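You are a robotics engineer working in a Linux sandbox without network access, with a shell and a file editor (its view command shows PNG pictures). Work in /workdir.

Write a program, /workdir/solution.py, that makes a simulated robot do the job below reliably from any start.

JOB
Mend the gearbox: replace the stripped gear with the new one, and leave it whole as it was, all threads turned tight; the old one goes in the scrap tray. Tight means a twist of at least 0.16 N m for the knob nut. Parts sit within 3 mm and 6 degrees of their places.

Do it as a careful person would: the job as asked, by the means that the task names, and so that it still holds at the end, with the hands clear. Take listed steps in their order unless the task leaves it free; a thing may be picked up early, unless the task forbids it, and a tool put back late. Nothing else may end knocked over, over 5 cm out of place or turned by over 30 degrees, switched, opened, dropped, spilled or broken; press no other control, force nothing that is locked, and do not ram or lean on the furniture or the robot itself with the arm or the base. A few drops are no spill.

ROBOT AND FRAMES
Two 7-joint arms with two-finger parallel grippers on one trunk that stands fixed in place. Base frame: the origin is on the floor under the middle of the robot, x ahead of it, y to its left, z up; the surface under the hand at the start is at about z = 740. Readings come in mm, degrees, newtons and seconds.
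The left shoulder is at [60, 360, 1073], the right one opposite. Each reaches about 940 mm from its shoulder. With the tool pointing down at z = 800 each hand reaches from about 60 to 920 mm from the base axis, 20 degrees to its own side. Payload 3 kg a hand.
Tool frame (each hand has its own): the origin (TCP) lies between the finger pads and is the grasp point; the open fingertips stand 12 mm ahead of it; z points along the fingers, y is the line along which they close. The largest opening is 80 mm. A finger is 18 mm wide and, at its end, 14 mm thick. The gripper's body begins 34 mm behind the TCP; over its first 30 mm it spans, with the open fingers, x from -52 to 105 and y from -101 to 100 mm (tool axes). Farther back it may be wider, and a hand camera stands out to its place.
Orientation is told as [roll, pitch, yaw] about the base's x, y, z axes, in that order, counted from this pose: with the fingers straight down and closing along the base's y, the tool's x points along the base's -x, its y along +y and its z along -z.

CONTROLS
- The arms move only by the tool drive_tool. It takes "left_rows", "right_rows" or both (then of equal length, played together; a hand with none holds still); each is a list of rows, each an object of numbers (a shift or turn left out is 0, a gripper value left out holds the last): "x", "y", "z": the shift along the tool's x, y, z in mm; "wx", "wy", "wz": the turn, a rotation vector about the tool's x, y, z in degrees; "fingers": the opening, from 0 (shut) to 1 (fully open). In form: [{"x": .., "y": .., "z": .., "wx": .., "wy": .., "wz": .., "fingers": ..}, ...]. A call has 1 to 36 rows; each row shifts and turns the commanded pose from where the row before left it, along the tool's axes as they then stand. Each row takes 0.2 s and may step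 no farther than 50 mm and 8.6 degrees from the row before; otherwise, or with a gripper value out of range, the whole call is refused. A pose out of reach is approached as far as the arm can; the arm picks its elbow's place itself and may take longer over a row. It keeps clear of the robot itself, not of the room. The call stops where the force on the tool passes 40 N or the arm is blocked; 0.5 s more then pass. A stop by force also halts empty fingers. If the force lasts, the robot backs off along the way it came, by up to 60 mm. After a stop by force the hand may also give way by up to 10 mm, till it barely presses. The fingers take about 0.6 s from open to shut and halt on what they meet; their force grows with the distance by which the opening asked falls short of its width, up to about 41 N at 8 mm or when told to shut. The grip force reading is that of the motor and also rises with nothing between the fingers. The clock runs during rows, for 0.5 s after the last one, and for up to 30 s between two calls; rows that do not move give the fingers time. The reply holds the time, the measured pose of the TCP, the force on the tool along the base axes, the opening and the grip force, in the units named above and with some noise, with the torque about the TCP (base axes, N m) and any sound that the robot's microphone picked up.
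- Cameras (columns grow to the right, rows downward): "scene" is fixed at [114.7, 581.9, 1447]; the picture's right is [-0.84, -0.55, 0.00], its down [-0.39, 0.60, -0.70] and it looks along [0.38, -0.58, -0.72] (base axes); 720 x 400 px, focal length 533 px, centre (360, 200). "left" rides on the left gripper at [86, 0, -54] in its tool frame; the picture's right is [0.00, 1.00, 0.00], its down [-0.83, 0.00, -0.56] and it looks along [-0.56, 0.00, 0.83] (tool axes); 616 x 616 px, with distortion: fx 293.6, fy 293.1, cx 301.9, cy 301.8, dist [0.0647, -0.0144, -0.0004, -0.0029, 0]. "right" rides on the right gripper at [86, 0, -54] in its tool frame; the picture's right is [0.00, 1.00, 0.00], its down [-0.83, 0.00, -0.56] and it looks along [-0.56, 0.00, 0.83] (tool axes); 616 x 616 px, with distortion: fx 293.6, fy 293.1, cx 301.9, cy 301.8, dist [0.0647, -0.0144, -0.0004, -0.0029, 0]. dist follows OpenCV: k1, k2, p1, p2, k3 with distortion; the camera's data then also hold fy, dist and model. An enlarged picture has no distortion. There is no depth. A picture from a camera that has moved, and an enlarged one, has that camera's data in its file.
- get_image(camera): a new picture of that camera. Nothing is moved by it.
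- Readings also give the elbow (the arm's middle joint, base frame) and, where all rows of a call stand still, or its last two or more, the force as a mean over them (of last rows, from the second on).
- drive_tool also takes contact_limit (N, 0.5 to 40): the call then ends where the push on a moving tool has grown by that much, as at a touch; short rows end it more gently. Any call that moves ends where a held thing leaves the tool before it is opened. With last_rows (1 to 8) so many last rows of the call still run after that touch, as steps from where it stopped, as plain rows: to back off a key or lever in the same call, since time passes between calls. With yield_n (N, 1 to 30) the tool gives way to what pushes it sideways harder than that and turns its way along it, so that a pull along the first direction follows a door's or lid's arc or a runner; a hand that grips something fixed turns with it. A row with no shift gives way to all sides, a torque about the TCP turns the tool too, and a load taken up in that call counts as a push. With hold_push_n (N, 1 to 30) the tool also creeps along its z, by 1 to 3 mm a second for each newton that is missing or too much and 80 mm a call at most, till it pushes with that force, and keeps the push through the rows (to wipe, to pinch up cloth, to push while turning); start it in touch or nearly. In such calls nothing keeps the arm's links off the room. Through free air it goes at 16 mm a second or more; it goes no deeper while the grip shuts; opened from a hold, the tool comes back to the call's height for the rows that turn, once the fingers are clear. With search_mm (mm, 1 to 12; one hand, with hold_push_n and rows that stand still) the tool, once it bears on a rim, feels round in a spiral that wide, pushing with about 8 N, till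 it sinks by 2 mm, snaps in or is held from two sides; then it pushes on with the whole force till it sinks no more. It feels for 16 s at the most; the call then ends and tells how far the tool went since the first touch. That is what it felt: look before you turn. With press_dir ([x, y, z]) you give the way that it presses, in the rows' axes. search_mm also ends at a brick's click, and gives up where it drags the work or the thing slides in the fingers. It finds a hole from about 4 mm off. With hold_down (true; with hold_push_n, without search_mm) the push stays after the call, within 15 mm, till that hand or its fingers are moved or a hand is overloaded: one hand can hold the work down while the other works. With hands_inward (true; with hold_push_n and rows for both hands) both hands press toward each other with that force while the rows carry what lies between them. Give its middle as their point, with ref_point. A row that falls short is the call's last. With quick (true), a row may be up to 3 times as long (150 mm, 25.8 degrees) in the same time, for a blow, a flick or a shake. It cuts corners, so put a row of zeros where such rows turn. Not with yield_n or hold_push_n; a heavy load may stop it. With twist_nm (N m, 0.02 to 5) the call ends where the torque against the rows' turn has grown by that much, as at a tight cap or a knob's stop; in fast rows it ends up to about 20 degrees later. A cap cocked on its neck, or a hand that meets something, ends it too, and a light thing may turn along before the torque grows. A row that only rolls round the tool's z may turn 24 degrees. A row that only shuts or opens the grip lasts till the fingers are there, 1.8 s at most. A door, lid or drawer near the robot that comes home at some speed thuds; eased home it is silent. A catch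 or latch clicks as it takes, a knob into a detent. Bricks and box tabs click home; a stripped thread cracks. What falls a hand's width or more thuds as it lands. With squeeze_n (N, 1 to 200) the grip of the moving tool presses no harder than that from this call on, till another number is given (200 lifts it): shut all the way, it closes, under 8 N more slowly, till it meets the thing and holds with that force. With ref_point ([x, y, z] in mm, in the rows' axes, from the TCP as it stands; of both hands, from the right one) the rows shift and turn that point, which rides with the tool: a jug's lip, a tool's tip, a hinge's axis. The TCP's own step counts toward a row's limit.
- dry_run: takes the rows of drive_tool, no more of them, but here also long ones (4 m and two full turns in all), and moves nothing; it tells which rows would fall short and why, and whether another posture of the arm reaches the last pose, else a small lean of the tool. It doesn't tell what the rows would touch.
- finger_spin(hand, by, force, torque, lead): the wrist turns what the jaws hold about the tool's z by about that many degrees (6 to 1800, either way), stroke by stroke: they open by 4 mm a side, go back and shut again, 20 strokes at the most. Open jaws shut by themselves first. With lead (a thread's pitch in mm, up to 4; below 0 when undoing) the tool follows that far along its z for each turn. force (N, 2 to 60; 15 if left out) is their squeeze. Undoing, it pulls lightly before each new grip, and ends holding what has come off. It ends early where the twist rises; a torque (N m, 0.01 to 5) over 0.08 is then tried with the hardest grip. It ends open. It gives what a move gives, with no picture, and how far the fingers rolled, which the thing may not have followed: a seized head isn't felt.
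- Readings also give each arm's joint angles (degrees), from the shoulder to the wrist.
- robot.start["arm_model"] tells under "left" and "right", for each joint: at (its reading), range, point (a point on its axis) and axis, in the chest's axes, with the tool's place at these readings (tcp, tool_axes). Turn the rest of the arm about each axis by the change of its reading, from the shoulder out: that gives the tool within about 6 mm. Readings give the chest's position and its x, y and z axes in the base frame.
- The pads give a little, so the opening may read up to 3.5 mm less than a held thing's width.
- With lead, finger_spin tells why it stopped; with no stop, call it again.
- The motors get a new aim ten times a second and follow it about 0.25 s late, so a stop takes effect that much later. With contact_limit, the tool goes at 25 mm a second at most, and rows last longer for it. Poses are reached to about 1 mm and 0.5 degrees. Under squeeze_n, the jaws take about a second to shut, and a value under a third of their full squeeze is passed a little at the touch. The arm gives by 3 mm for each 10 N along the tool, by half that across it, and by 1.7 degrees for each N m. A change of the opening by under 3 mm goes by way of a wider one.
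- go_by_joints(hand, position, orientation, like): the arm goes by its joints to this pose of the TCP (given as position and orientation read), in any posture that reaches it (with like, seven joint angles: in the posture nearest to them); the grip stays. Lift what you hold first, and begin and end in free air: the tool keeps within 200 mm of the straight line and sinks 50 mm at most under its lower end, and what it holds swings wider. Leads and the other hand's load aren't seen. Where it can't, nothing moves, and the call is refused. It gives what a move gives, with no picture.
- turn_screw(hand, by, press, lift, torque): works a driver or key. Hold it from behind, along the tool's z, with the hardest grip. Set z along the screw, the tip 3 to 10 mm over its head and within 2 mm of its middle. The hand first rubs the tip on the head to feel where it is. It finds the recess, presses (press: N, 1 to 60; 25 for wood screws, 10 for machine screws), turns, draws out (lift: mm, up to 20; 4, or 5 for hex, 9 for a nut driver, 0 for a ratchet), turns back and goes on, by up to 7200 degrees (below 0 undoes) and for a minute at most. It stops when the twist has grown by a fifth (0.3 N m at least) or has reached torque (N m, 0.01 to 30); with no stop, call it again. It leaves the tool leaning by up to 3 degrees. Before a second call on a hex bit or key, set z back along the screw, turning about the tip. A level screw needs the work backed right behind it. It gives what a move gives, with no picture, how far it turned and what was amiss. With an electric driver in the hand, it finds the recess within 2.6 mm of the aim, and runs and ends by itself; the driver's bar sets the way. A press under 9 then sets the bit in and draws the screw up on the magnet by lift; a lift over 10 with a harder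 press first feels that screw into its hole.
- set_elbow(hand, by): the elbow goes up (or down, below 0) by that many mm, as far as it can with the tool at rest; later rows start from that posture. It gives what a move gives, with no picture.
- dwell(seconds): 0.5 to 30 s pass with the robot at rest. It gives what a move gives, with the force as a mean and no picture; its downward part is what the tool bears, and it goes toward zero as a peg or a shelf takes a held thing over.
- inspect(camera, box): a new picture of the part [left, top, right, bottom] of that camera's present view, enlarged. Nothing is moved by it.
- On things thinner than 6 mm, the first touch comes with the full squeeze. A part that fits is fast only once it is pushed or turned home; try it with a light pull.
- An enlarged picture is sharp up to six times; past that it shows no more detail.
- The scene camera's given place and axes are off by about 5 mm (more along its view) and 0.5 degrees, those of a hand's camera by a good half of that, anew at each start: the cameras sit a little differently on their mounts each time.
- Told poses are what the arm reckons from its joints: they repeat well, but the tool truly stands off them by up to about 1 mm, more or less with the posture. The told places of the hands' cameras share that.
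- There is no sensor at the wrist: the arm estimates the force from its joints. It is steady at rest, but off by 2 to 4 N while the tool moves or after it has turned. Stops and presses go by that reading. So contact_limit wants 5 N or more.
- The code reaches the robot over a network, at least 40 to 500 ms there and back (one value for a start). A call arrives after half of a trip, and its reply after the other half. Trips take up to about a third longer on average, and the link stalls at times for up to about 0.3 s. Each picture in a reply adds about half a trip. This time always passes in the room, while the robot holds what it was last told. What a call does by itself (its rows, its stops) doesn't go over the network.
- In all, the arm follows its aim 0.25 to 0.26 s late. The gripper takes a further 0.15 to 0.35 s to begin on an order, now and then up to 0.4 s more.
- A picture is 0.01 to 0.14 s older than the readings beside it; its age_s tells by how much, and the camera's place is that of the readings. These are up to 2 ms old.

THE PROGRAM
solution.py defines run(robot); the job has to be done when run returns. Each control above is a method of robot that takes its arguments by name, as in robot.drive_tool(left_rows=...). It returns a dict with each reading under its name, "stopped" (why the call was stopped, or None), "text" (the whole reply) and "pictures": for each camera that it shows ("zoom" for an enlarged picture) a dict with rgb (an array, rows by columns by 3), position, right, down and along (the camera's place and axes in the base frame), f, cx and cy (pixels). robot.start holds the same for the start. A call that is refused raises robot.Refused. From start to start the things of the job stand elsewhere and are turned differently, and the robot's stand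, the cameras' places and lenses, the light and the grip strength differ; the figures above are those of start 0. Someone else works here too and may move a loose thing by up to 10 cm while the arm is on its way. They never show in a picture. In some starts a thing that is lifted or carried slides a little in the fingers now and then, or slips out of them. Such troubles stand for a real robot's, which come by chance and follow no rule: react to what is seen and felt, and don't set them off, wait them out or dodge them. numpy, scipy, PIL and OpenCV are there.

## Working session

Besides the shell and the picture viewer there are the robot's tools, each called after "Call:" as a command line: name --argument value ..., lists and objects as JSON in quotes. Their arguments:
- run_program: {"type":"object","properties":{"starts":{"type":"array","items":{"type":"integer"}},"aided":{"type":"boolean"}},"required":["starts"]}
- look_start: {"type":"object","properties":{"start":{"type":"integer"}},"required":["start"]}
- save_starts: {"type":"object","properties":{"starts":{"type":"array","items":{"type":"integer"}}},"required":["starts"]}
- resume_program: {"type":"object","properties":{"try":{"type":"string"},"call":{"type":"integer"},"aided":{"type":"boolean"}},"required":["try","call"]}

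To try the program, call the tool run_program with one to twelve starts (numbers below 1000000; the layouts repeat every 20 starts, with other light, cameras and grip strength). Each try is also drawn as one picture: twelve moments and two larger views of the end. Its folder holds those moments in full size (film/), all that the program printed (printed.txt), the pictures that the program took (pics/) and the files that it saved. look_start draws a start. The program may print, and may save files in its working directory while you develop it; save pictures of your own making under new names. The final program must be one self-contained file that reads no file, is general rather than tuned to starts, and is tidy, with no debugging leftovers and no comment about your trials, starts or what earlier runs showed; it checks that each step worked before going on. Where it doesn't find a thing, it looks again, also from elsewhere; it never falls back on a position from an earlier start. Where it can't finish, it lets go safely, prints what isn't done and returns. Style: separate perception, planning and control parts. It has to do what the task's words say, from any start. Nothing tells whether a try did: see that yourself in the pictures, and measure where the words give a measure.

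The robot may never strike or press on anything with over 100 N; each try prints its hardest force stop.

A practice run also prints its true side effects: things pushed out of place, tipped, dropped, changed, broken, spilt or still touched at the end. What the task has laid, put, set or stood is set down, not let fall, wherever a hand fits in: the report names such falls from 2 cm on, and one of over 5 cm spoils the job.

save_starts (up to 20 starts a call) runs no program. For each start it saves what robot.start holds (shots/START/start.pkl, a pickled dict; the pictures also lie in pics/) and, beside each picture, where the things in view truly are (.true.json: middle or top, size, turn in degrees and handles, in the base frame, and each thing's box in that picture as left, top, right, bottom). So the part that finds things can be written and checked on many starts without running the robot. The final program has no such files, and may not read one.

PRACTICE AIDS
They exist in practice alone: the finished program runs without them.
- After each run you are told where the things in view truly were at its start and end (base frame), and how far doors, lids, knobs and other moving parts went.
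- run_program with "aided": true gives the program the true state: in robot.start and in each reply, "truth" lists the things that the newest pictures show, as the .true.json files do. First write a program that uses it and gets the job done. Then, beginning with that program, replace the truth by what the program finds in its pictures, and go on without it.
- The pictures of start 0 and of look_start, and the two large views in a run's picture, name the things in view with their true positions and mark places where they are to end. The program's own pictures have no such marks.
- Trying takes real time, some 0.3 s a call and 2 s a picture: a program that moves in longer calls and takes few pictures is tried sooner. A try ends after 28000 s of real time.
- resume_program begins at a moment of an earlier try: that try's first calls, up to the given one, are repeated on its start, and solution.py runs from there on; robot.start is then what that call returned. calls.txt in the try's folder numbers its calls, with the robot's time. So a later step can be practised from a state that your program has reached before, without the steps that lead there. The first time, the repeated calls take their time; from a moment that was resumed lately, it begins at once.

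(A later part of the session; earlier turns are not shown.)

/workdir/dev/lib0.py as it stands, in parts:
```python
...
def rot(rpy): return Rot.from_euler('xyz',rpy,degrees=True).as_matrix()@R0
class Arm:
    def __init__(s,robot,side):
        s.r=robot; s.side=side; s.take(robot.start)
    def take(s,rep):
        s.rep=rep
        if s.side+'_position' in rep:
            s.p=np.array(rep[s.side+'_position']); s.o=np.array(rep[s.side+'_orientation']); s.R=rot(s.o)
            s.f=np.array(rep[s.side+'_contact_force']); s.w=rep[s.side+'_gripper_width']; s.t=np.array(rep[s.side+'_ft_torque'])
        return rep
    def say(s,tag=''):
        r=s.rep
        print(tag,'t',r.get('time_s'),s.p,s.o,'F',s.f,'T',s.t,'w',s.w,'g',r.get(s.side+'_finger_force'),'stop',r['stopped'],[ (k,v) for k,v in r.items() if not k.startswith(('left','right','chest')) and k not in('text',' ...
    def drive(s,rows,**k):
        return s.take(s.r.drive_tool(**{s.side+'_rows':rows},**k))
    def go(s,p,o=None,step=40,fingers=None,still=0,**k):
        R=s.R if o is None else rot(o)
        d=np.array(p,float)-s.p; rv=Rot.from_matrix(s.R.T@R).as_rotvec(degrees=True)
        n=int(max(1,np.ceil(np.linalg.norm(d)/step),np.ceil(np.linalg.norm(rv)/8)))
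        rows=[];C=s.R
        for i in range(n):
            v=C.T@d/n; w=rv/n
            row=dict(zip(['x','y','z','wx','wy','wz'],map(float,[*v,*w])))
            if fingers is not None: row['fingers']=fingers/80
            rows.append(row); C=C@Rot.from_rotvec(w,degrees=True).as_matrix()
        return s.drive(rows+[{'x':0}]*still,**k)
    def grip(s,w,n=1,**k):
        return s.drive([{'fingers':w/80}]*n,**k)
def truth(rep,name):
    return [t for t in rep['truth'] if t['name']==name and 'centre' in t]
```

Call:
run_program --starts '[0]' --aided true

```text
start 0: the program ran to its end; ended at 12 s after 15 calls; force stops 0; side effects: none; picture: runs/002_start0/film.png
truly, at the start (base frame, mm): blue gear middle [463.0, 124.0, 789.0], turned -90.0 degrees; new gear middle [401.0, 326.0, 759.0], turned -96.0 degrees; orange gear middle [463.0, 64.0, 812.0], turned -90.0 degrees; gearbox cover middle [463.0, 100.0, 813.0], turned -90.0 degrees; knob nut middle [463.0, 180.0, 824.0], turned -90.0 degrees; knob nut middle [463.0, 20.0, 824.0], turned -90.0 degrees; stripped gear middle [463.0, 95.0, 799.0], turned -90.0 degrees; scrap tray top [478.0, -135.0, 754.0], turned -90.0 degrees; gearbox base middle [463.0, 100.0, 786.0], turned -90.0 degrees; scrap tray middle [478.0, -135.0, 763.0], turned -90.0 degrees; gearbox repair board middle [428.0, 100.0, 751.0], turned -90.0 degrees; gearbox leaflet middle [699.0, 63.0, 873.0], turned -89.0 degrees; controller leaflet middle [932.0, -205.0, 873.0], turned -90.0 degrees; cup leaflet middle [932.0, 410.0, 873.0], turned -90.0 degrees
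truly, at the end (base frame, mm): blue gear middle [463.0, 124.0, 789.0], turned -90.0 degrees; new gear middle [401.0, 326.0, 759.0], turned -96.0 degrees; orange gear middle [463.0, 64.0, 812.0], turned -90.0 degrees; gearbox cover middle [463.0, 100.0, 813.0], turned -90.0 degrees; knob nut middle [463.0, 180.0, 824.0], turned -90.0 degrees; knob nut middle [463.0, 20.0, 824.0], turned -90.0 degrees; stripped gear middle [463.0, 95.0, 799.0], turned -90.0 degrees; scrap tray top [478.0, -135.0, 754.0], turned -90.0 degrees; gearbox base middle [463.0, 100.0, 786.0], turned -90.0 degrees; gearbox repair board middle [428.0, 100.0, 751.0], turned -90.0 degrees; gearbox leaflet middle [699.0, 63.0, 873.0], turned -89.0 degrees; scrap tray middle [478.0, -135.0, 763.0], turned -90.0 degrees; controller leaflet middle [932.0, -205.0, 873.0], turned -90.0 degrees
ller leaflet', 'centre': [932.0, -205.0, 873.0], 'size': [420.0, 193.0, 265.0], 'yaw': -90.0, 'tilt': 0, 'foot_top_z': [740.0, 1005.0]}, {'name': 'cup leaflet', 'centre': [932.0, 410.0, 873.0], 'size': [420.0, 193.0, 265.0], 'yaw': -90.0, 'tilt': 0, 'foot_top_z': [740.0, 1005.0]}]
 t 2.2 [ 499.8   70.  1000.4] [ -0.2 -35.1   0.2] F [-0.1 -1.4 -0.2] T [ 0.1  -0.16  0.09] w 80.0 g 0.1 stop None []
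time_s: 2.2
left_position: [499.8, 70.0, 1000.4]
left_orientation: [-0.2, -35.1, 0.2]
left_contact_force: [-0.1, -1.4, -0.2]
left_ft_torque: [0.1, -0.16, 0.09]
left_gripper_width: 80.0
left_finger_force: 0.1
left_joint angles: [-9.8, -7.0, 42.2, 143.9, -51.7, 17.6, 80.2]
left_elbow: [92.0, 308.9, 1394.0]
right_position: [576.9, -171.5, 1074.2]
right_orientation: [0.0, 0.1, 0.0]
right_contact_force: [-0.3, 0.0, 0.0]
right_ft_torque: [-0.01, -0.09, -0.02]
right_gripper_width: 80.0
right_finger_force: 0.1
right_joint angles: [16.0, 0.4, 4.1, 117.5, 0.0, 62.1, 20.1]
right_elbow: [140.2, -331.0, 1388.0]
left joints allow a turn about the tool's z of: [290.0, -120.0]
chest position: [-0.2, -0.1, 1072.9]
chest axes: [[1.0, -0.0001, 0.0001], [0.0001, 1.0, -0.0001], [-0.0001, 0.0001, 1.0]] dict_keys([])
1.28 times; it has an f, cx and cy of its own
{'position': array([398.2,  69.3, 994.6]), 'right': array([-8.0e-04,  1.0e+00, -2.3e-03]), 'down': array([0.3527, 0.0025, 0.9358]), 'along': array([ 0.9358,  0.    , -0.3527]), 'f': 375.9, 'cx': 296.4, 'cy': 387.1, 'age_s': 0.02, 'rgb': (616, 616, 3)}
 t 4.1 [548.7  99.8 899.1] [ 0.   0.2 -0.1] F [-2.2 -0.2  0.9] T [ 0.13 -0.42 -0.08] w 80.0 g 0.0 stop None []
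taken
1.59 times; it has an f, cx and cy of its own
{'position': array([462.9,  99.5, 952.8]), 'right': array([0.0025, 1.    , 0.0039]), 'down': array([ 0.8276, -0.0043,  0.5614]), 'along': array([ 0.5614,  0.0019, -0.8276]), 'f': 465.5, 'cx': 308.9, 'cy': 479.4, 'age_s': 0.039, 'rgb': (616, 616, 3)}
 t 5.8 [400.4 100.8 859.9] [ 0.1 -0.2  0. ] F [-0.9 -2.2  0.7] T [ 0.44 -0.08 -0.2 ] w 80.0 g 0.1 stop None []
 t 9.4 [380.1  99.3 810.4] [  0.  -25.   -0.1] F [0.  0.3 1. ] T [ 0.13 -0.08  0.1 ] w 80.0 g 0.0 stop None []
 t 11.1 [462.6  99.7 900.1] [0.1 0.4 0. ] F [-0.8 -0.8  0.2] T [ 0.08 -0.22 -0.07] w 80.0 g 0.0 stop None []
{'position': array([376.7,  99. , 953.2]), 'right': array([-0.0011,  1.    ,  0.0043]), 'down': array([ 0.8286, -0.0014,  0.5597]), 'along': array([ 0.5597,  0.0043, -0.8286]), 'f': 1809.6, 'cx': 319.1, 'cy': 380.5, 'age_s': 0.03, 'rgb': (616, 616, 3)}
```

```bash
cd /workdir; ls runs/002_start0 runs/002_start0/pics; cat runs/002_start0/calls.txt | cut -c1-200; cat > mont.py <<'E'
import sys
from PIL import Image
out,cols,size=sys.argv[1],int(sys.argv[2]),int(sys.argv[3]); fs=sys.argv[4:]
ims=[Image.open(f).convert('RGB') for f in fs]
ims=[i.resize((size,int(size*i.height/i.width)),Image.LANCZOS) for i in ims]
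h=max(i.height for i in ims)
M=Image.new('RGB',(size*cols,h*((len(ims)+cols-1)//cols)))
for j,i in enumerate(ims): M.paste(i,(j%cols*size,j//cols*h))
M.save(out)
E
python3 mont.py pics/a.png 3 616 runs/002_start0/pics/*zoom*.png
```

```text
runs/002_start0:
calls.txt
film
film.png
pics
printed.txt
solution.py

runs/002_start0/pics:
000_left.json
000_left.png
000_right.json
000_right.png
000_scene.json
000_scene.png
002_zoom.json
002_zoom.png
004_left.json
004_left.png
005_zoom.json
005_zoom.png
008_left.json
008_left.png
009_zoom.json
009_zoom.png
011_left.json
011_left.png
012_zoom.json
012_zoom.png
015_left.json
015_left.png
016_zoom.json
016_zoom.png
017_zoom.json
017_zoom.png
1 2.2 s drive_tool
2 2.3 s inspect
3 4.1 s drive_tool
4 4.2 s get_image
5 4.3 s inspect
6 5.8 s drive_tool
7 5.9 s get_image
8 6.0 s inspect
9 9.4 s drive_tool
10 9.5 s get_image
11 9.7 s inspect
12 11.1 s drive_tool
13 11.3 s get_image
14 11.5 s inspect
15 11.6 s inspect
```

View /workdir/pics/a.png

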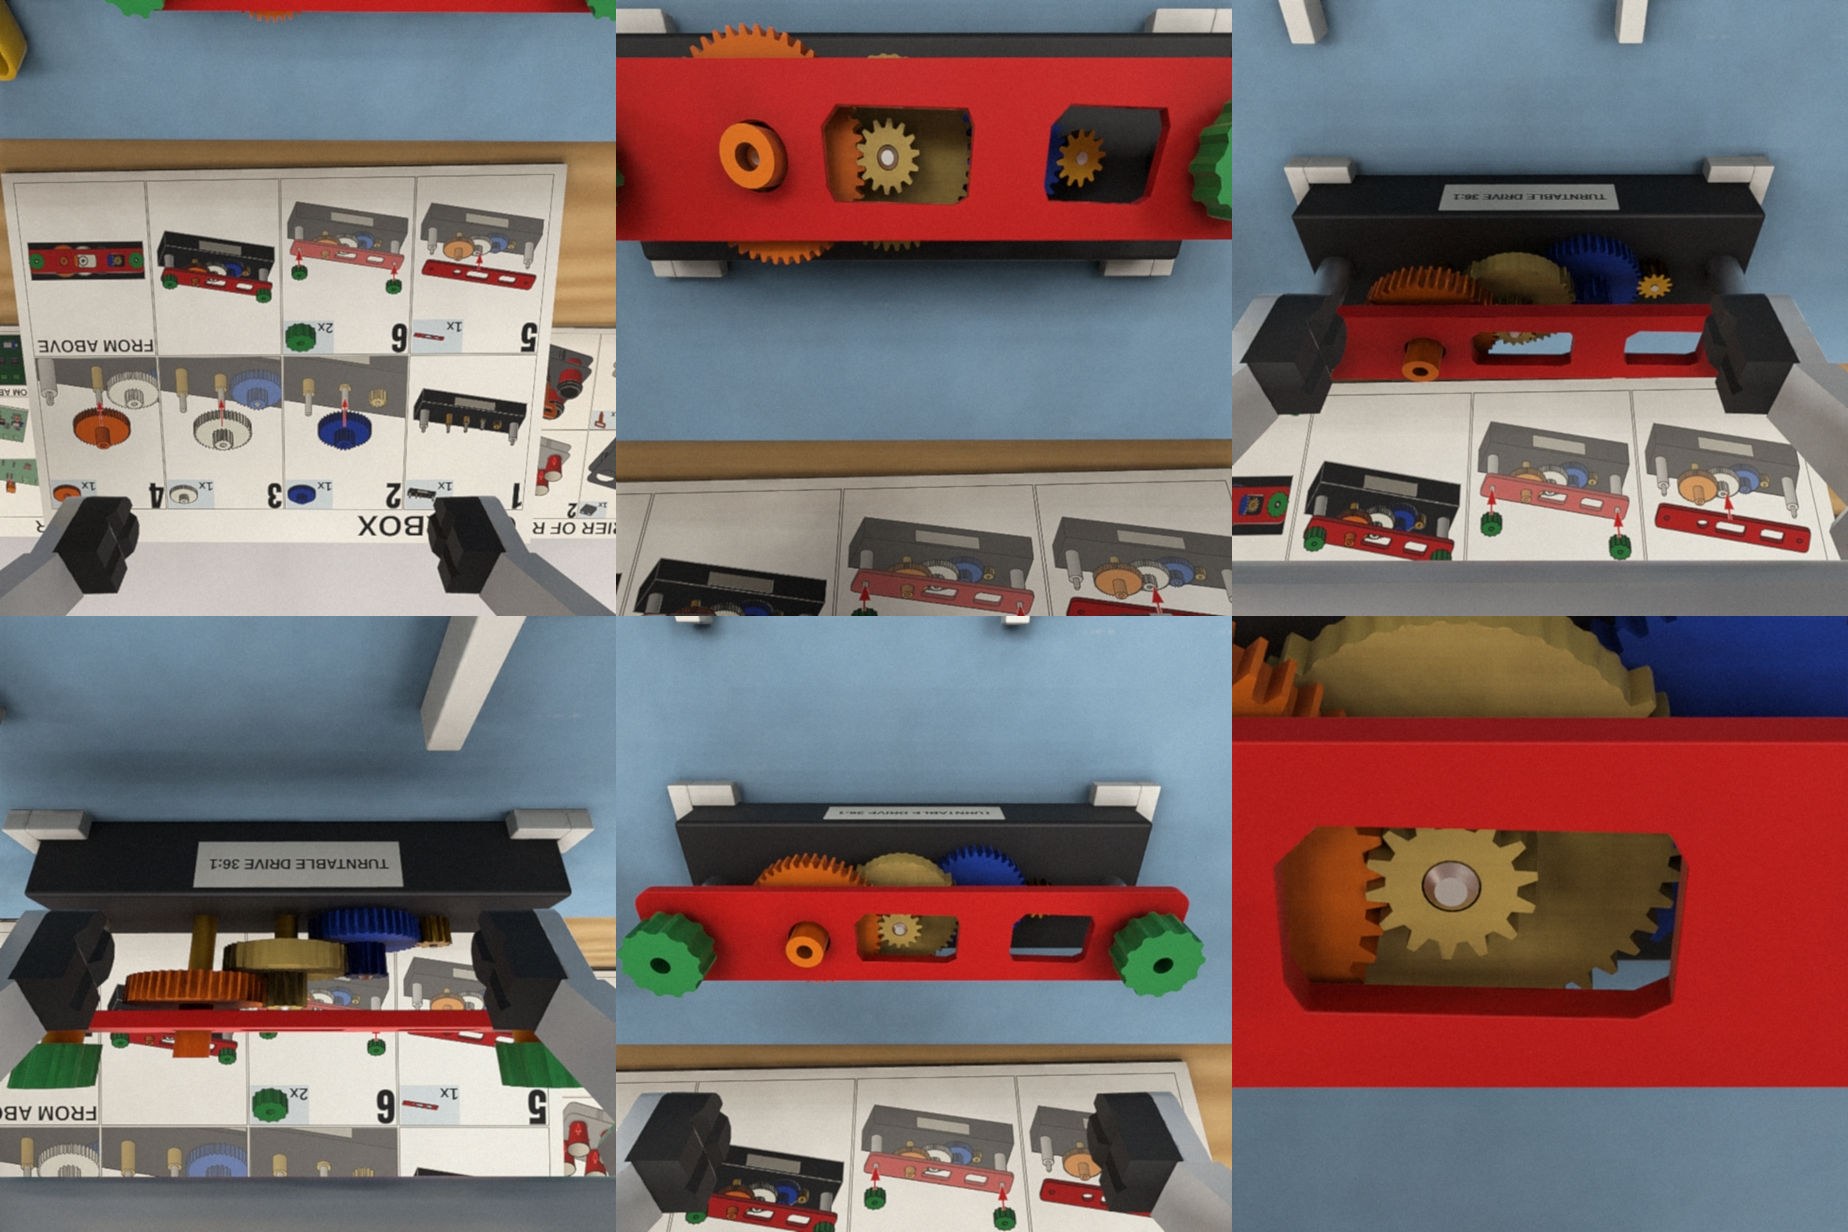

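```bash
cd /workdir; cat dev/lib0.py - > solution.py <<'E'
def run(robot):
    L=Arm(robot,'left')
    L.go([463,180,880],[0,0,-90],fingers=45); L.say()
    for i in range(3):
        L.go([463,180,880],[0,0,-90]); L.say('corr')
    L.drive([{'x':0}]); L.say('zero')
    L.drive([{'x':0}]*3); L.say('zero')
    L.drive([{'x':0.3}]); L.say('x.3')
    L.drive([{'x':0.3}]); L.say('x.3')
    L.drive([{'x':-0.6}]); L.say('x-.6')
    L.drive([{'y':1}]); L.say('y1')
    L.drive([{'y':-1}]); L.say('y-1')
    L.go([463,180,830],[0,0,-90],step=15); L.say()
    robot.inspect(camera='left',box=[180,310,420,550])
    L.grip(0,squeeze_n=20); L.say('grip')
    robot.inspect(camera='left',box=[180,310,420,550])
    for i in range(8):
        r=L.take(robot.finger_spin(hand='left',by=-360,lead=-1.0,torque=0.6,force=20)); L.say('spin')
        print([l for l in r['text'].split('\n') if not l.startswith(('left_','right_','chest','time'))])
        r=robot.inspect(camera='left',box=[180,310,420,550]); print(truth(r,'knob nut'))
        if L.w<28: break
E
```

```text
(no output)
```

Call:
run_program --starts '[0]' --aided true

```text
start 0: the program ran to its end; ended at 226 s after 29 calls; force stops 0; side effects: gear nut0 is still touched; picture: runs/003_start0/film.png
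truly, at the start (base frame, mm): blue gear middle [463.0, 124.0, 789.0], turned -90.0 degrees; new gear middle [401.0, 326.0, 759.0], turned -96.0 degrees; orange gear middle [463.0, 64.0, 812.0], turned -90.0 degrees; gearbox cover middle [463.0, 100.0, 813.0], turned -90.0 degrees; knob nut middle [463.0, 180.0, 824.0], turned -90.0 degrees; knob nut middle [463.0, 20.0, 824.0], turned -90.0 degrees; stripped gear middle [463.0, 95.0, 799.0], turned -90.0 degrees; scrap tray top [478.0, -135.0, 754.0], turned -90.0 degrees; gearbox base middle [463.0, 100.0, 786.0], turned -90.0 degrees; scrap tray middle [478.0, -135.0, 763.0], turned -90.0 degrees; gearbox repair board middle [428.0, 100.0, 751.0], turned -90.0 degrees; gearbox leaflet middle [699.0, 63.0, 873.0], turned -89.0 degrees; controller leaflet middle [932.0, -205.0, 873.0], turned -90.0 degrees; cup leaflet middle [932.0, 410.0, 873.0], turned -90.0 degrees
truly, at the end (base frame, mm): blue gear middle [463.0, 124.0, 789.0], turned -90.0 degrees; new gear middle [401.0, 326.0, 759.0], turned -96.0 degrees; orange gear middle [463.0, 64.0, 812.0], turned -90.0 degrees; gearbox cover middle [463.0, 100.0, 813.0], turned -90.0 degrees; knob nut middle [462.0, 181.0, 835.0], turned 114.0 degrees; knob nut middle [463.0, 20.0, 824.0], turned -90.0 degrees; stripped gear middle [463.0, 95.0, 799.0], turned -90.0 degrees; scrap tray top [478.0, -135.0, 754.0], turned -90.0 degrees; gearbox base middle [463.0, 100.0, 786.0], turned -90.0 degrees; gearbox repair board middle [428.0, 100.0, 751.0], turned -90.0 degrees; gearbox leaflet middle [699.0, 63.0, 873.0], turned -89.0 degrees; scrap tray middle [478.0, -135.0, 763.0], turned -90.0 degrees; controller leaflet middle [932.0, -205.0, 873.0], turned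 -90.0 degrees
: [816.0, 832.0]}]
spin t 106.8 [462.4 180.  832.9] [-0.2  0.7 91. ] F [-2.7 -2.3  3.8] T [ 0.21 -0.2   0.04] w 40.6 g 0.0 stop None [('fingers rolled', -360.0), ('strokes', 3)]
['fingers rolled: -360.0', 'strokes: 3']
[{'name': 'knob nut', 'centre': [463.0, 180.0, 827.0], 'size': [26.0, 26.0, 16.0], 'yaw': -91.0, 'tilt': 0, 'foot_top_z': [819.0, 835.0]}, {'name': 'knob nut', 'centre': [463.0, 20.0, 824.0], 'size': [26.0, 26.0, 16.0], 'yaw': -90.0, 'tilt': 0, 'foot_top_z': [816.0, 832.0]}]
spin t 140.9 [462.6 180.  833.4] [-0.4  0.8 91.4] F [-1.8 -2.4  1.6] T [ 0.2  -0.19  0.12] w 40.6 g 0.0 stop None [('fingers rolled', -360.0), ('strokes', 3)]
['fingers rolled: -360.0', 'strokes: 3']
[{'name': 'knob nut', 'centre': [463.0, 180.0, 828.0], 'size': [26.0, 26.0, 16.0], 'yaw': -92.0, 'tilt': 0, 'foot_top_z': [820.0, 836.0]}, {'name': 'knob nut', 'centre': [463.0, 20.0, 824.0], 'size': [26.0, 26.0, 16.0], 'yaw': -90.0, 'tilt': 0, 'foot_top_z': [816.0, 832.0]}]
spin t 174.1 [462.5 180.5 833.6] [-0.6  0.7 91.4] F [-2.9 -1.4  3. ] T [ 0.17 -0.32  0.11] w 40.6 g 0.1 stop None [('fingers rolled', -360.0), ('strokes', 3)]
['fingers rolled: -360.0', 'strokes: 3']
[{'name': 'knob nut', 'centre': [463.0, 180.0, 829.0], 'size': [26.0, 26.0, 16.0], 'yaw': -93.0, 'tilt': 0, 'foot_top_z': [821.0, 837.0]}, {'name': 'knob nut', 'centre': [463.0, 20.0, 824.0], 'size': [26.0, 26.0, 16.0], 'yaw': -90.0, 'tilt': 0, 'foot_top_z': [816.0, 832.0]}]
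spin t 207.7 [462.4 180.  834.3] [-0.7  0.3 91.3] F [-1.6  0.1  2.8] T [ 0.02 -0.17  0.03] w 39.4 g 0.1 stop None [('fingers rolled', -360.0), ('strokes', 3)]
['fingers rolled: -360.0', 'strokes: 3']
[{'name': 'knob nut', 'centre': [463.0, 180.0, 830.0], 'size': [26.0, 26.0, 16.0], 'yaw': -95.0, 'tilt': 0, 'foot_top_z': [822.0, 838.0]}, {'name': 'knob nut', 'centre': [463.0, 20.0, 824.0], 'size': [26.0, 26.0, 16.0], 'yaw': -90.0, 'tilt': 0, 'foot_top_z': [816.0, 832.0]}]
spin t 225.9 [462.1 181.  839.2] [ -0.2   0.4 121.2] F [-1.9 -3.6  3.4] T [ 0.26 -0.26  0.01] w 25.4 g 20.0 stop it has come off its thread and is still held [('fingers rolled', -210.0), ('strokes', 2)]
['fingers rolled: -210.0', 'strokes: 2', 'stopped: it has come off its thread and is still held']
[{'name': 'knob nut', 'centre': [462.0, 181.0, 835.0], 'size': [26.0, 26.0, 16.0], 'yaw': 114.0, 'tilt': 1, 'foot_top_z': [827.0, 844.0]}, {'name': 'knob nut', 'centre': [463.0, 20.0, 824.0], 'size': [26.0, 26.0, 16.0], 'yaw': -90.0, 'tilt': 0, 'foot_top_z': [816.0, 832.0]}]
```

```bash
cd /workdir; head -22 runs/003_start0/printed.txt | cut -c1-220; ls runs/003_start0/pics/*zoom*png; f=(runs/003_start0/pics/*zoom*.png); python3 mont.py pics/a.png 4 450 ${f[0]} ${f[1]} ${f[2]} ${f[-1]}
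```

```text
 t 3.0 [462.8 180.4 880.1] [  0.    0.2 -90.1] F [0.  0.7 1.7] T [ 0.01  0.01 -0.23] w 44.9 g 0.1 stop None []
corr t 3.8 [463.1 180.2 879.7] [  0.2  -0.2 -89.9] F [-0.5  0.2  1. ] T [ 0.11  0.05 -0.24] w 44.9 g 0.1 stop None []
corr t 4.6 [463.6 180.1 880. ] [  0.    0.2 -89.9] F [-0.6  0.6  0.6] T [-0.08 -0.12 -0.29] w 44.9 g 0.1 stop None []
corr t 5.5 [462.4 179.5 879.8] [ -0.1   0.2 -89.9] F [-0.4  0.4  0.7] T [-0.17 -0.24 -0.26] w 44.9 g 0.0 stop None []
zero t 6.3 [462.5 179.5 879.9] [ -0.1   0.2 -89.9] F [-0.7  0.4  0.5] T [-0.08 -0.21 -0.26] w 44.9 g 0.0 stop None []
zero t 7.5 [462.5 179.5 879.9] [ -0.1   0.2 -89.9] F [-0.6  0.3  0.5] T [-0.07 -0.19 -0.29] w 44.9 g 0.0 stop None []
x.3 t 8.3 [462.5 179.5 879.9] [ -0.1   0.2 -89.9] F [-0.4  0.2  0.4] T [-0.04 -0.19 -0.29] w 44.9 g 0.0 stop None []
x.3 t 9.1 [463.3 179.9 880. ] [ -0.1   0.2 -89.9] F [-0.9  0.6  0.1] T [-0.05 -0.24 -0.28] w 44.9 g 0.0 stop None []
x-.6 t 9.9 [462.6 179.5 879.8] [ -0.1   0.2 -89.9] F [-0.8  0.   0.5] T [ 0.22 -0.12 -0.19] w 44.9 g 0.1 stop None []
y1 t 10.7 [463.8 179.2 879.9] [ -0.1   0.2 -89.9] F [-1.6  0.4  0. ] T [ 0.07 -0.24 -0.23] w 44.9 g 0.0 stop None []
y-1 t 11.5 [462.8 179.5 879.8] [ -0.1   0.2 -89.9] F [-1.2  0.5 -0.6] T [ 0.04 -0.13 -0.31] w 44.9 g 0.1 stop None []
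 t 12.9 [462.7 180.  829.9] [ -0.2  -0.3 -89.9] F [-0.1 -1.2  0.6] T [ 0.11 -0.08 -0.21] w 44.9 g 0.0 stop None []
grip t 14.8 [462.8 180.  830. ] [ -0.2  -0.3 -89.9] F [ 0.6 -1.3  0.6] T [ 0.08  0.04 -0.28] w 25.4 g 19.1 stop None []
spin t 39.6 [462.9 180.2 831.3] [-0.2  0.4 90.2] F [-1.4  1.   1.8] T [-0.06 -0.17  0.09] w 39.4 g 0.1 stop None [('fingers rolled', -360.0), ('strokes', 3)]
['fingers rolled: -360.0', 'strokes: 3']
[{'name': 'knob nut', 'centre': [463.0, 180.0, 825.0], 'size': [26.0, 26.0, 16.0], 'yaw': -90.0, 'tilt': 0, 'foot_top_z': [817.0, 833.0]}, {'name': 'knob nut', 'centre': [463.0, 20.0, 824.0], 'size': [26.0, 26.0, 16.0], 
spin t 73.3 [462.5 180.3 832. ] [ 0.   0.6 90.7] F [-1.5 -0.7  2.6] T [ 0.03 -0.29  0.16] w 40.6 g 0.0 stop None [('fingers rolled', -360.0), ('strokes', 3)]
['fingers rolled: -360.0', 'strokes: 3']
[{'name': 'knob nut', 'centre': [463.0, 180.0, 826.0], 'size': [26.0, 26.0, 16.0], 'yaw': -91.0, 'tilt': 0, 'foot_top_z': [818.0, 834.0]}, {'name': 'knob nut', 'centre': [463.0, 20.0, 824.0], 'size': [26.0, 26.0, 16.0], 
spin t 106.8 [462.4 180.  832.9] [-0.2  0.7 91. ] F [-2.7 -2.3  3.8] T [ 0.21 -0.2   0.04] w 40.6 g 0.0 stop None [('fingers rolled', -360.0), ('strokes', 3)]
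['fingers rolled: -360.0', 'strokes: 3']
[{'name': 'knob nut', 'centre': [463.0, 180.0, 827.0], 'size': [26.0, 26.0, 16.0], 'yaw': -91.0, 'tilt': 0, 'foot_top_z': [819.0, 835.0]}, {'name': 'knob nut', 'centre': [463.0, 20.0, 824.0], 'size': [26.0, 26.0, 16.0], 
runs/003_start0/pics/015_zoom.png
runs/003_start0/pics/017_zoom.png
runs/003_start0/pics/020_zoom.png
runs/003_start0/pics/023_zoom.png
runs/003_start0/pics/026_zoom.png
runs/003_start0/pics/029_zoom.png
runs/003_start0/pics/032_zoom.png
runs/003_start0/pics/035_zoom.png
runs/003_start0/pics/038_zoom.png
```

View /workdir/pics/a.png

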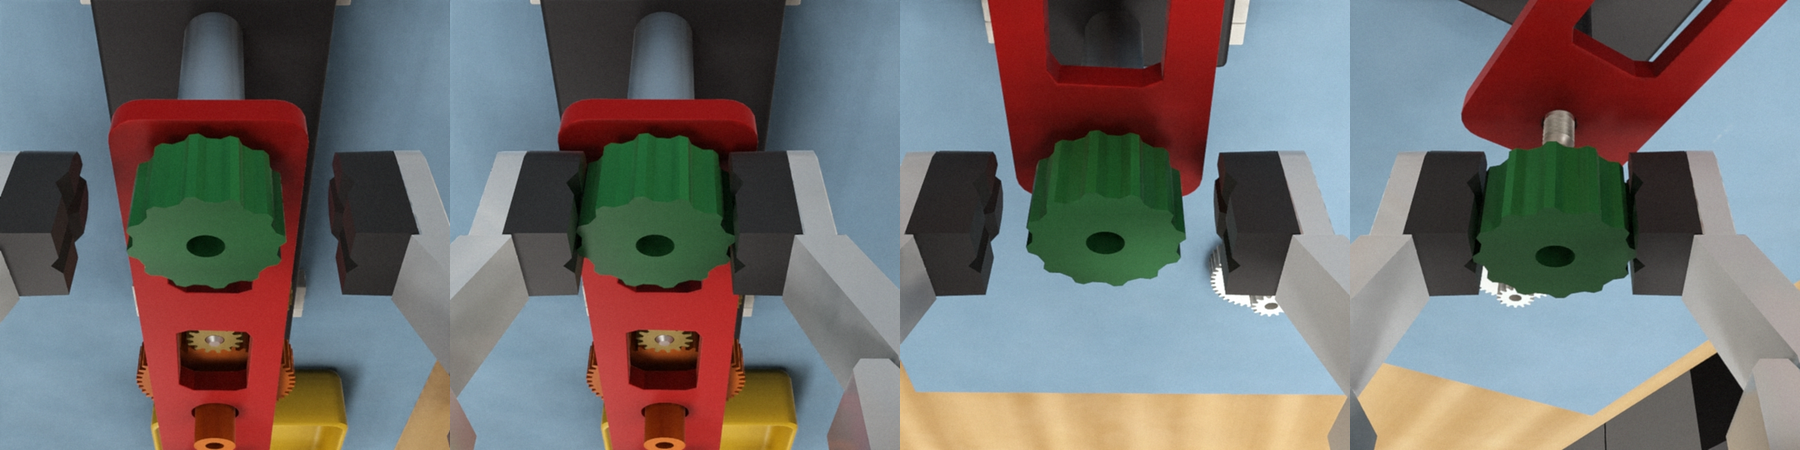

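```bash
cd /workdir; python3 - <<'E'
s=open('dev/lib0.py').read()
s=s.replace("s.r=robot; s.side=side; s.take(robot.start)","s.r=robot; s.side=side; s.take(robot.start); s.sync()\n    def sync(s): s.cp=s.p.copy(); s.cR=s.R.copy()")
s=s.replace("R=s.R if o is None else rot(o)","R=s.cR if o is None else rot(o)")
s=s.replace("d=np.array(p,float)-s.p; rv=Rot.from_matrix(s.R.T@R)","d=np.array(p,float)-s.cp; rv=Rot.from_matrix(s.cR.T@R)").replace("C=s.R\n","C=s.cR\n")
s=s.replace("        return s.drive(rows+[{'x':0}]*still,**k)\n","""        r=s.drive(rows+[{'x':0}]*still,**k)
        s.cp=np.array(p,float); s.cR=R
        if r['stopped'] or 'hold_push_n' in k: s.sync()
        return r
    def zoom(s,P,half,tag=''):
        c=s.R.T@(np.array(P,float)-s.p)-[86,0,-54]
        x,y,z=c[1],c@[-.827,0,-.562],c@[-.562,0,.827]
        u,v,h=302+293.5*x/z,302+293.5*y/z,max(293.5*half/z,20)
        u=np.clip(u,h,615-h);v=np.clip(v,h,615-h)
        r=s.r.inspect(camera=s.side,box=[int(u-h),int(v-h),int(u+h),int(v+h)])
        global N; N+=1
        pickle.dump(dict(pic=r['pictures']['zoom'],p=s.p,o=s.o,w=s.w,truth=r.get('truth')),open(f'v{N:02d}_{tag}.pkl','wb'))
        return r
    def spin(s,**k):
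        r=s.take(s.r.finger_spin(hand=s.side,**k)); s.sync(); s.say('spin'); return r
""")
s+="N=0\ndef tr(rep,*names):\n    print('   truth',[(t['name'],t['centre'],t['yaw'],t['tilt']) for n in names for t in truth(rep,n)])\n"
open('dev/lib0.py','w').write(s)
E
cat dev/lib0.py - > solution.py <<'E'
def run(robot):
    L=Arm(robot,'left'); L.say()
    L.go([463,180,860],[0,0,10]); L.say()
    L.go([400,230,800],[0,0,-90]) if 0 else L.go([360,230,860],[0,0,-90]); L.say()
    L.go([360,230,775]); L.say()
    L.go([360,230,755],step=2,contact_limit=5); L.say('down')
    L.grip(45); L.go([360,230,810]); tr(L.zoom([360,230,760],30,'nutboard'),'knob nut')
    L.go([360,230,880]); L.say()
    L.go([463,180,860]); L.say(); L.zoom([463,180,820],15,'stud')
    L.go([463,20,880]); L.say()
    L.go([463,20,830],step=15); L.say()
    for i in range(3):
        r=L.spin(by=-1800,lead=-1.0,torque=0.6,force=20)
        if L.w<28: break
    L.go([463,20,860],[0,0,0]); L.say()
    L.go([360,-30,860],[0,0,-90]); L.say()
    L.go([360,-30,860],[0,0,0]); L.say()
    L.go([360,-30,775]); L.say()
    L.go([360,-30,755],step=2,contact_limit=5); L.say('down')
    L.grip(45); L.go([360,-30,880]); L.say()
    L.go([463,100,880],[0,0,-90],fingers=60); L.say()
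    tr(L.zoom([463,115,816],90,'cover'),'gearbox cover')
    L.go([463,100,823],step=15); L.say()
    L.grip(0,squeeze_n=30); L.say('grip')
    L.zoom([463,115,816],70,'covergrip')
    L.go([463,100,850],step=3,contact_limit=15); L.say('lift')
    tr(L.zoom([463,115,843],70,'coverheld'),'gearbox cover','orange gear')
    L.go([350,100,850]); L.say()
    L.zoom([350,100,762],100,'rails')
    L.go([350,100,785]); L.say()
    L.go([350,100,765],step=2,contact_limit=5); L.say('down')
    L.grip(60); L.go([350,100,880]); L.say()
    tr(L.zoom([350,115,762],100,'coverrails'),'gearbox cover')
    L.go([463,14,880]); L.zoom([463,100,800],100,'open'); L.zoom([463,80,805],40,'open2')
    L.go([420,100,860],[0,0,0]); L.zoom([463,100,800],100,'openside'); L.zoom([463,90,800],50,'openside2')
    L.go([463,64,860],[0,0,-90],fingers=65); L.say(); L.zoom([463,64,810],35,'orange')
    L.go([463,64,812.5],step=15); L.say()
    L.grip(0,squeeze_n=20); L.say('grip'); L.zoom([463,64,810],35,'orangegrip')
    L.go([463,64,850],step=3,contact_limit=15); L.say('lift'); tr(L.zoom([463,64,847],35,'orangeheld'),'orange gear','stripped gear')
    L.go([500,300,860]); L.go([500,300,775]); L.go([500,300,755],step=2,contact_limit=5); L.say('down')
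    L.grip(65); L.go([500,300,810]); tr(L.zoom([500,300,760],35,'orangeboard'),'orange gear')
    L.go([500,300,880]); L.go([463,95,860]); L.say(); L.zoom([463,95,800],35,'old')
    L.go([463,95,802.5],step=15); L.say()
    L.grip(0,squeeze_n=20); L.say('grip'); L.zoom([463,95,800],35,'oldgrip')
    L.go([463,95,845],step=3,contact_limit=15); L.say('lift'); tr(L.zoom([463,95,842],35,'oldheld'),'blue gear','stripped gear')
    L.go([478,-135,860]); L.zoom([478,-135,760],90,'tray'); L.go([478,-135,780]); L.go([478,-135,760],step=2,contact_limit=5); L.say('down')
    L.grip(55); L.go([478,-135,880]); tr(L.zoom([478,-135,760],90,'tray'),'stripped gear')
    L.go([463,14,860],fingers=80); L.zoom([463,100,800],100,'bare'); L.zoom([463,100,800],45,'bare2')
    L.go([463,95,850]); L.zoom([463,95,800],25,'shaft')
    L.go([420,100,860],[0,0,0]); L.go([410,100,810],[0,-10,0]); L.zoom([463,100,800],100,'bareside'); L.zoom([463,90,800],40,'bareside2')
    L.go([410,100,880],[0,0,0])
    L.go([401,240,820],[0,0,-90]) if 0 else L.go([401,240,860],[0,0,-90]); L.zoom([401,326,760],26,'newtop')
    L.go([401,326,860]); L.go([401,326,810]); L.say(); L.zoom([401,326,760],30,'new'); L.grip(60)
E
tail -3 runs/003_start0/calls.txt
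```

```text
27 207.8 s inspect
28 225.9 s finger_spin
29 226.1 s inspect
```

Call:
resume_program --try "003_start0" --call 28 --aided true

```text
start 0: the program crashed; ended at 492 s after 72 calls; force stops 0; side effects: none; picture: runs/004_start0/film.png
truly, at the start (base frame, mm): blue gear middle [463.0, 124.0, 789.0], turned -90.0 degrees; new gear middle [401.0, 326.0, 759.0], turned -96.0 degrees; orange gear middle [463.0, 64.0, 812.0], turned -90.0 degrees; gearbox cover middle [463.0, 100.0, 813.0], turned -90.0 degrees; knob nut middle [463.0, 180.0, 824.0], turned -90.0 degrees; knob nut middle [463.0, 20.0, 824.0], turned -90.0 degrees; stripped gear middle [463.0, 95.0, 799.0], turned -90.0 degrees; scrap tray top [478.0, -135.0, 754.0], turned -90.0 degrees; gearbox base middle [463.0, 100.0, 786.0], turned -90.0 degrees; scrap tray middle [478.0, -135.0, 763.0], turned -90.0 degrees; gearbox repair board middle [428.0, 100.0, 751.0], turned -90.0 degrees; gearbox leaflet middle [699.0, 63.0, 873.0], turned -89.0 degrees; controller leaflet middle [932.0, -205.0, 873.0], turned -90.0 degrees; cup leaflet middle [932.0, 410.0, 873.0], turned -90.0 degrees
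truly, at the end (base frame, mm): blue gear middle [463.0, 124.0, 789.0], turned -90.0 degrees; new gear middle [401.0, 326.0, 759.0], turned -96.0 degrees; orange gear middle [501.0, 300.0, 762.0], turned -90.0 degrees; gearbox cover middle [350.0, 101.0, 764.0], turned -90.0 degrees; knob nut middle [360.0, 230.0, 758.0], turned -97.0 degrees; knob nut middle [360.0, -30.0, 758.0], turned 176.0 degrees; stripped gear middle [475.0, -116.0, 763.0], turned -90.0 degrees; scrap tray top [477.0, -135.0, 754.0], turned -90.0 degrees; gearbox base middle [463.0, 100.0, 786.0], turned -90.0 degrees; gearbox repair board middle [428.0, 100.0, 751.0], turned -90.0 degrees; scrap tray middle [477.0, -135.0, 763.0], turned -90.0 degrees; gearbox leaflet middle [699.0, 63.0, 873.0], turned -89.0 degrees; controller leaflet middle [932.0, -205.0, 873.0], turned -90.0 degrees
ge gear', [463.0, 64.0, 850.0], -90.0, 0), ('stripped gear', [463.0, 95.0, 799.0], -90.0, 0)]
down t 470.2 [500.7 298.5 762.3] [  0.    0.2 -90. ] F [ 0.9 -0.3 -0.8] T [ 0.04 -0.06  0.07] w 46.4 g 19.2 stop stopped in row 9 (left hand): the force on the tool changed by as much as was asked; the commanded pose now lies on the row's line, as far along as the tool got [('stopped in row 9 (left hand)', "the force on the tool changed by as much as was asked; the commanded pose now lies on the row's line, as far along as the tool got")]
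   truth [('orange gear', [501.0, 300.0, 762.0], -90.0, 0)]
 t 475.3 [462.   94.4 859.7] [  0.    0.3 -90. ] F [ 1.6  0.6 -1.4] T [-0.08  0.05  0.06] w 65.1 g 0.1 stop None []
 t 476.9 [462.4  94.4 801.9] [  0.    0.2 -90. ] F [ 1.6  0.6 -0.6] T [-0.12  0.04  0.07] w 65.1 g 0.1 stop None []
grip t 478.9 [462.6  94.5 801.8] [  0.    0.2 -90. ] F [ 1.1  0.8 -0.9] T [-0.08  0.02  0.06] w 42.1 g 19.6 stop None []
lift t 482.6 [462.4  94.8 843.8] [  0.    0.2 -90. ] F [-0.2  0.4  1.7] T [-0.18 -0.2   0.03] w 42.1 g 19.5 stop None []
   truth [('blue gear', [463.0, 124.0, 789.0], -90.0, 0), ('stripped gear', [463.0, 96.0, 842.0], -90.0, 0)]
down t 488.0 [ 475.7 -117.   766.1] [  0.    0.2 -90. ] F [-1.  -0.1 -0.3] T [-0.01 -0.17 -0.06] w 42.1 g 19.9 stop stopped in row 8 (left hand): the force on the tool changed by as much as was asked; the commanded pose now lies on the row's line, as far along as the tool got [('stopped in row 8 (left hand)', "the force on the tool changed by as much as was asked; the commanded pose now lies on the row's line, as far along as the tool got")]
   truth [('stripped gear', [475.0, -116.0, 763.0], -90.0, 0)]
Traceback (most recent call last):
  File "solution.py", line 99, in run
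    L.go([463,14,860],fingers=80); L.zoom([463,100,800],100,'bare'); L.zoom([463,100,800],45,'bare2')
                                   ~~~~~~^^^^^^^^^^^^^^^^^^^^^^^^^^
  File "solution.py", line 39, in zoom
    r=s.r.inspect(camera=s.side,box=[int(u-h),int(v-h),int(u+h),int(v+h)])
Refused: -277 is not a number from 0 to 616
```

```bash
cd /workdir; ls runs; ls runs/004*
```

```text
002_start0
003_start0
004_start0
calls.txt
film
film.png
pics
printed.txt
solution.py
v01_nutboard.pkl
v02_stud.pkl
v03_cover.pkl
v04_covergrip.pkl
v05_coverheld.pkl
v06_rails.pkl
v07_coverrails.pkl
v08_open.pkl
v09_open2.pkl
v10_openside.pkl
v11_openside2.pkl
v12_orange.pkl
v13_orangegrip.pkl
v14_orangeheld.pkl
v15_orangeboard.pkl
v16_old.pkl
v17_oldgrip.pkl
v18_oldheld.pkl
v19_tray.pkl
v20_tray.pkl
```

```bash
cd /workdir; sed -e "s/\[('stopped in.*//" -e 's/; the commanded pose now.*//' runs/004_start0/printed.txt | cut -c1-200 | head -34; cat > pk.py <<'E'
import sys,pickle
from PIL import Image,ImageDraw
out,cols,size=sys.argv[1],int(sys.argv[2]),int(sys.argv[3]); fs=sys.argv[4:]
M=Image.new('RGB',(size*cols,size*((len(fs)+cols-1)//cols)))
for j,f in enumerate(fs):
    i=Image.fromarray(pickle.load(open(f,'rb'))['pic']['rgb']).resize((size,size),Image.LANCZOS)
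    ImageDraw.Draw(i).text((3,3),f.split('/')[-1],fill=(255,255,0)); M.paste(i,(j%cols*size,j//cols*size))
M.save(out)
E
cd runs/004_start0; python3 ../../pk.py ../../pics/a.png 4 460 v0[1-9]* v1[12458]* v16* v20*
```

```text
 t 225.9 [462. 181. 839.] [ -0.2   0.4 121.2] F [-1.9 -3.6  3.4] T [ 0.26 -0.26  0.01] w 25.4 g 19.8 stop it has come off its thread and is still held [('fingers rolled', -210.0), ('strokes', 2)]
 t 229.3 [462.8 179.6 861.3] [ 0.  -0.1 10.6] F [-0.4 -0.8  1.6] T [ 0.19  0.05 -0.1 ] w 25.4 g 19.2 stop None []
 t 232.5 [359.7 229.1 860.5] [  0.   -0.2 -89.4] F [ 0.9 -1.3 -0.5] T [ 0.22  0.25 -0.03] w 25.4 g 19.2 stop None []
 t 234.1 [360.2 229.3 775.4] [  0.   -0.2 -89.8] F [-0.2 -2.7  0.7] T [ 0.4  -0.08 -0.18] w 25.4 g 19.4 stop None []
down t 236.4 [359.8 229.6 762.3] [  0.   -0.2 -89.8] F [ 1.  -0.3 -0.5] T [ 0.04  0.09 -0.08] w 25.4 g 19.3 stop stopped in row 9 (left hand): the force on the tool changed by as much as was asked
   truth [('knob nut', [360.0, 230.0, 758.0], -97.0, 0), ('knob nut', [463.0, 20.0, 824.0], -90.0, 0)]
 t 240.2 [360.2 229.9 880. ] [  0.2  -0.2 -89.8] F [ 1.8  2.2 -0.5] T [-0.17  0.11 -0.07] w 45.2 g 0.0 stop None []
 t 241.6 [463.2 179.9 859.7] [ -0.2   0.2 -89.7] F [ 0.5  2.6 -0.8] T [-0.33  0.11 -0.07] w 45.2 g 0.0 stop None []
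 t 243.5 [463.4  19.5 879.6] [  0.    0.3 -89.8] F [ 0.7  0.7 -1. ] T [ 0.06  0.   -0.05] w 45.2 g 0.0 stop None []
 t 244.9 [463.6  19.7 829.4] [ -0.1   0.2 -89.8] F [ 1.8 -0.1 -1. ] T [0.03 0.22 0.  ] w 45.2 g 0.0 stop None []
spin t 310.7 [463.3  19.7 831.6] [  0.2  -0.2 100.4] F [-2.3  0.9  2. ] T [-0.29 -0.13  0.3 ] w 39.4 g 0.0 stop None [('fingers rolled', -910.0), ('strokes', 6)]
spin t 386.5 [463.   20.3 834.4] [  0.2   0.  100.8] F [-0.9  3.1  2. ] T [-0.45 -0.15  0.25] w 39.4 g 0.0 stop None [('fingers rolled', -900.0), ('strokes', 6)]
spin t 418.2 [462.6  19.9 840.3] [2.000e-01 1.000e-01 1.011e+02] F [-1.2  0.5  2.5] T [-0.2  -0.18  0.25] w 25.4 g 19.0 stop it has come off its thread and is still held [('fingers rolled', -360.0), (
 t 421.4 [462.9  19.8 860. ] [ 0.1 -0.1  0.4] F [1.  1.7 1.7] T [-0.13  0.13  0.05] w 25.4 g 19.4 stop None []
 t 424.4 [360.  -29.7 859.3] [ -0.1  -0.3 -89.8] F [ 1.5  0.9 -1.3] T [-0.1   0.06  0.1 ] w 25.4 g 19.5 stop None []
 t 427.4 [360.5 -29.8 859.5] [ 0.2 -0.1 -0.2] F [2.  0.5 1.4] T [-0.25  0.06  0.24] w 25.4 g 19.6 stop None []
 t 428.5 [359.8 -29.4 775. ] [ 0.1 -0.2  0.2] F [-1.   1.2  1.4] T [-0.22 -0.21  0.16] w 25.4 g 19.5 stop None []
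down t 430.7 [360.4 -29.3 763. ] [ 0.1 -0.2  0.2] F [ 0.6  1.4 -0.6] T [-0.07  0.19 -0.05] w 25.4 g 18.9 stop stopped in row 8 (left hand): the force on the tool changed by as much as was asked
 t 433.1 [359.8 -30.3 879.5] [ 0.1 -0.2  0.1] F [-1.7  1.7  0.5] T [-0.05  0.03 -0.1 ] w 45.2 g 0.0 stop None []
 t 436.1 [463.2  99.8 880.1] [ -0.2  -0.3 -90.4] F [2.1 0.5 1.1] T [-0.04  0.28 -0.13] w 60.5 g 0.2 stop None []
   truth [('gearbox cover', [463.0, 100.0, 813.0], -90.0, 0)]
 t 437.7 [463.3  99.7 822.9] [ -0.2  -0.2 -90.2] F [2.5 1.5 0.9] T [-0.18  0.48 -0.17] w 60.5 g 0.1 stop None []
grip t 440.1 [463.3  99.6 822.9] [ -0.2  -0.2 -90.2] F [2.8 1.3 0.6] T [-0.17  0.57 -0.2 ] w 34.7 g 27.2 stop None []
lift t 442.6 [462.9  99.2 850.2] [ -0.1  -0.2 -90.2] F [-0.7 -0.4 -4.2] T [ 0.12 -0.33 -0.04] w 34.7 g 27.3 stop None []
   truth [('gearbox cover', [463.0, 100.0, 841.0], -90.0, 0), ('orange gear', [463.0, 64.0, 812.0], -90.0, 0)]
 t 444.0 [350.2 100.3 850.2] [ -0.2  -0.2 -90.2] F [-1.2 -0.4 -2.6] T [ 0.27 -0.39  0.03] w 34.7 g 27.1 stop None []
 t 445.1 [350.5  99.8 785.4] [ -0.1  -0.2 -90.1] F [-1.8 -0.7 -2.5] T [ 0.17 -0.22  0.13] w 34.7 g 27.5 stop None []
down t 447.3 [349.8 100.5 773.8] [ -0.2  -0.2 -90.1] F [-0.7 -1.4  1. ] T [ 0.12 -0.33 -0.04] w 34.7 g 27.7 stop stopped in row 8 (left hand): the force on the tool changed by as much as was asked
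 t 449.8 [350.   99.1 879.4] [ -0.1  -0.2 -90.1] F [ 1.2  0.9 -1.3] T [-0.27 -0.02  0.09] w 59.7 g 0.0 stop None []
   truth [('gearbox cover', [350.0, 101.0, 764.0], -90.0, 0)]
 t 457.9 [462.8  63.  858.9] [ -0.1   0.4 -90.1] F [-0.8  1.4  1.8] T [-0.15 -0.3  -0.05] w 64.7 g 0.0 stop None []
 t 459.5 [463.4  63.2 811.7] [  0.    0.3 -89.9] F [-1.2  0.5 -0.5] T [ 0.06 -0.32 -0.01] w 64.7 g 0.1 stop None []
grip t 461.3 [463.4  63.2 811.5] [ -0.1   0.3 -89.9] F [-0.9  0.9 -0.9] T [ 0.01 -0.37 -0.07] w 46.4 g 19.2 stop None []
lift t 464.7 [463.   62.8 849. ] [ -0.1   0.3 -89.9] F [ 1.2  0.  -0.1] T [-0.1   0.27 -0.03] w 46.4 g 19.8 stop None []
```

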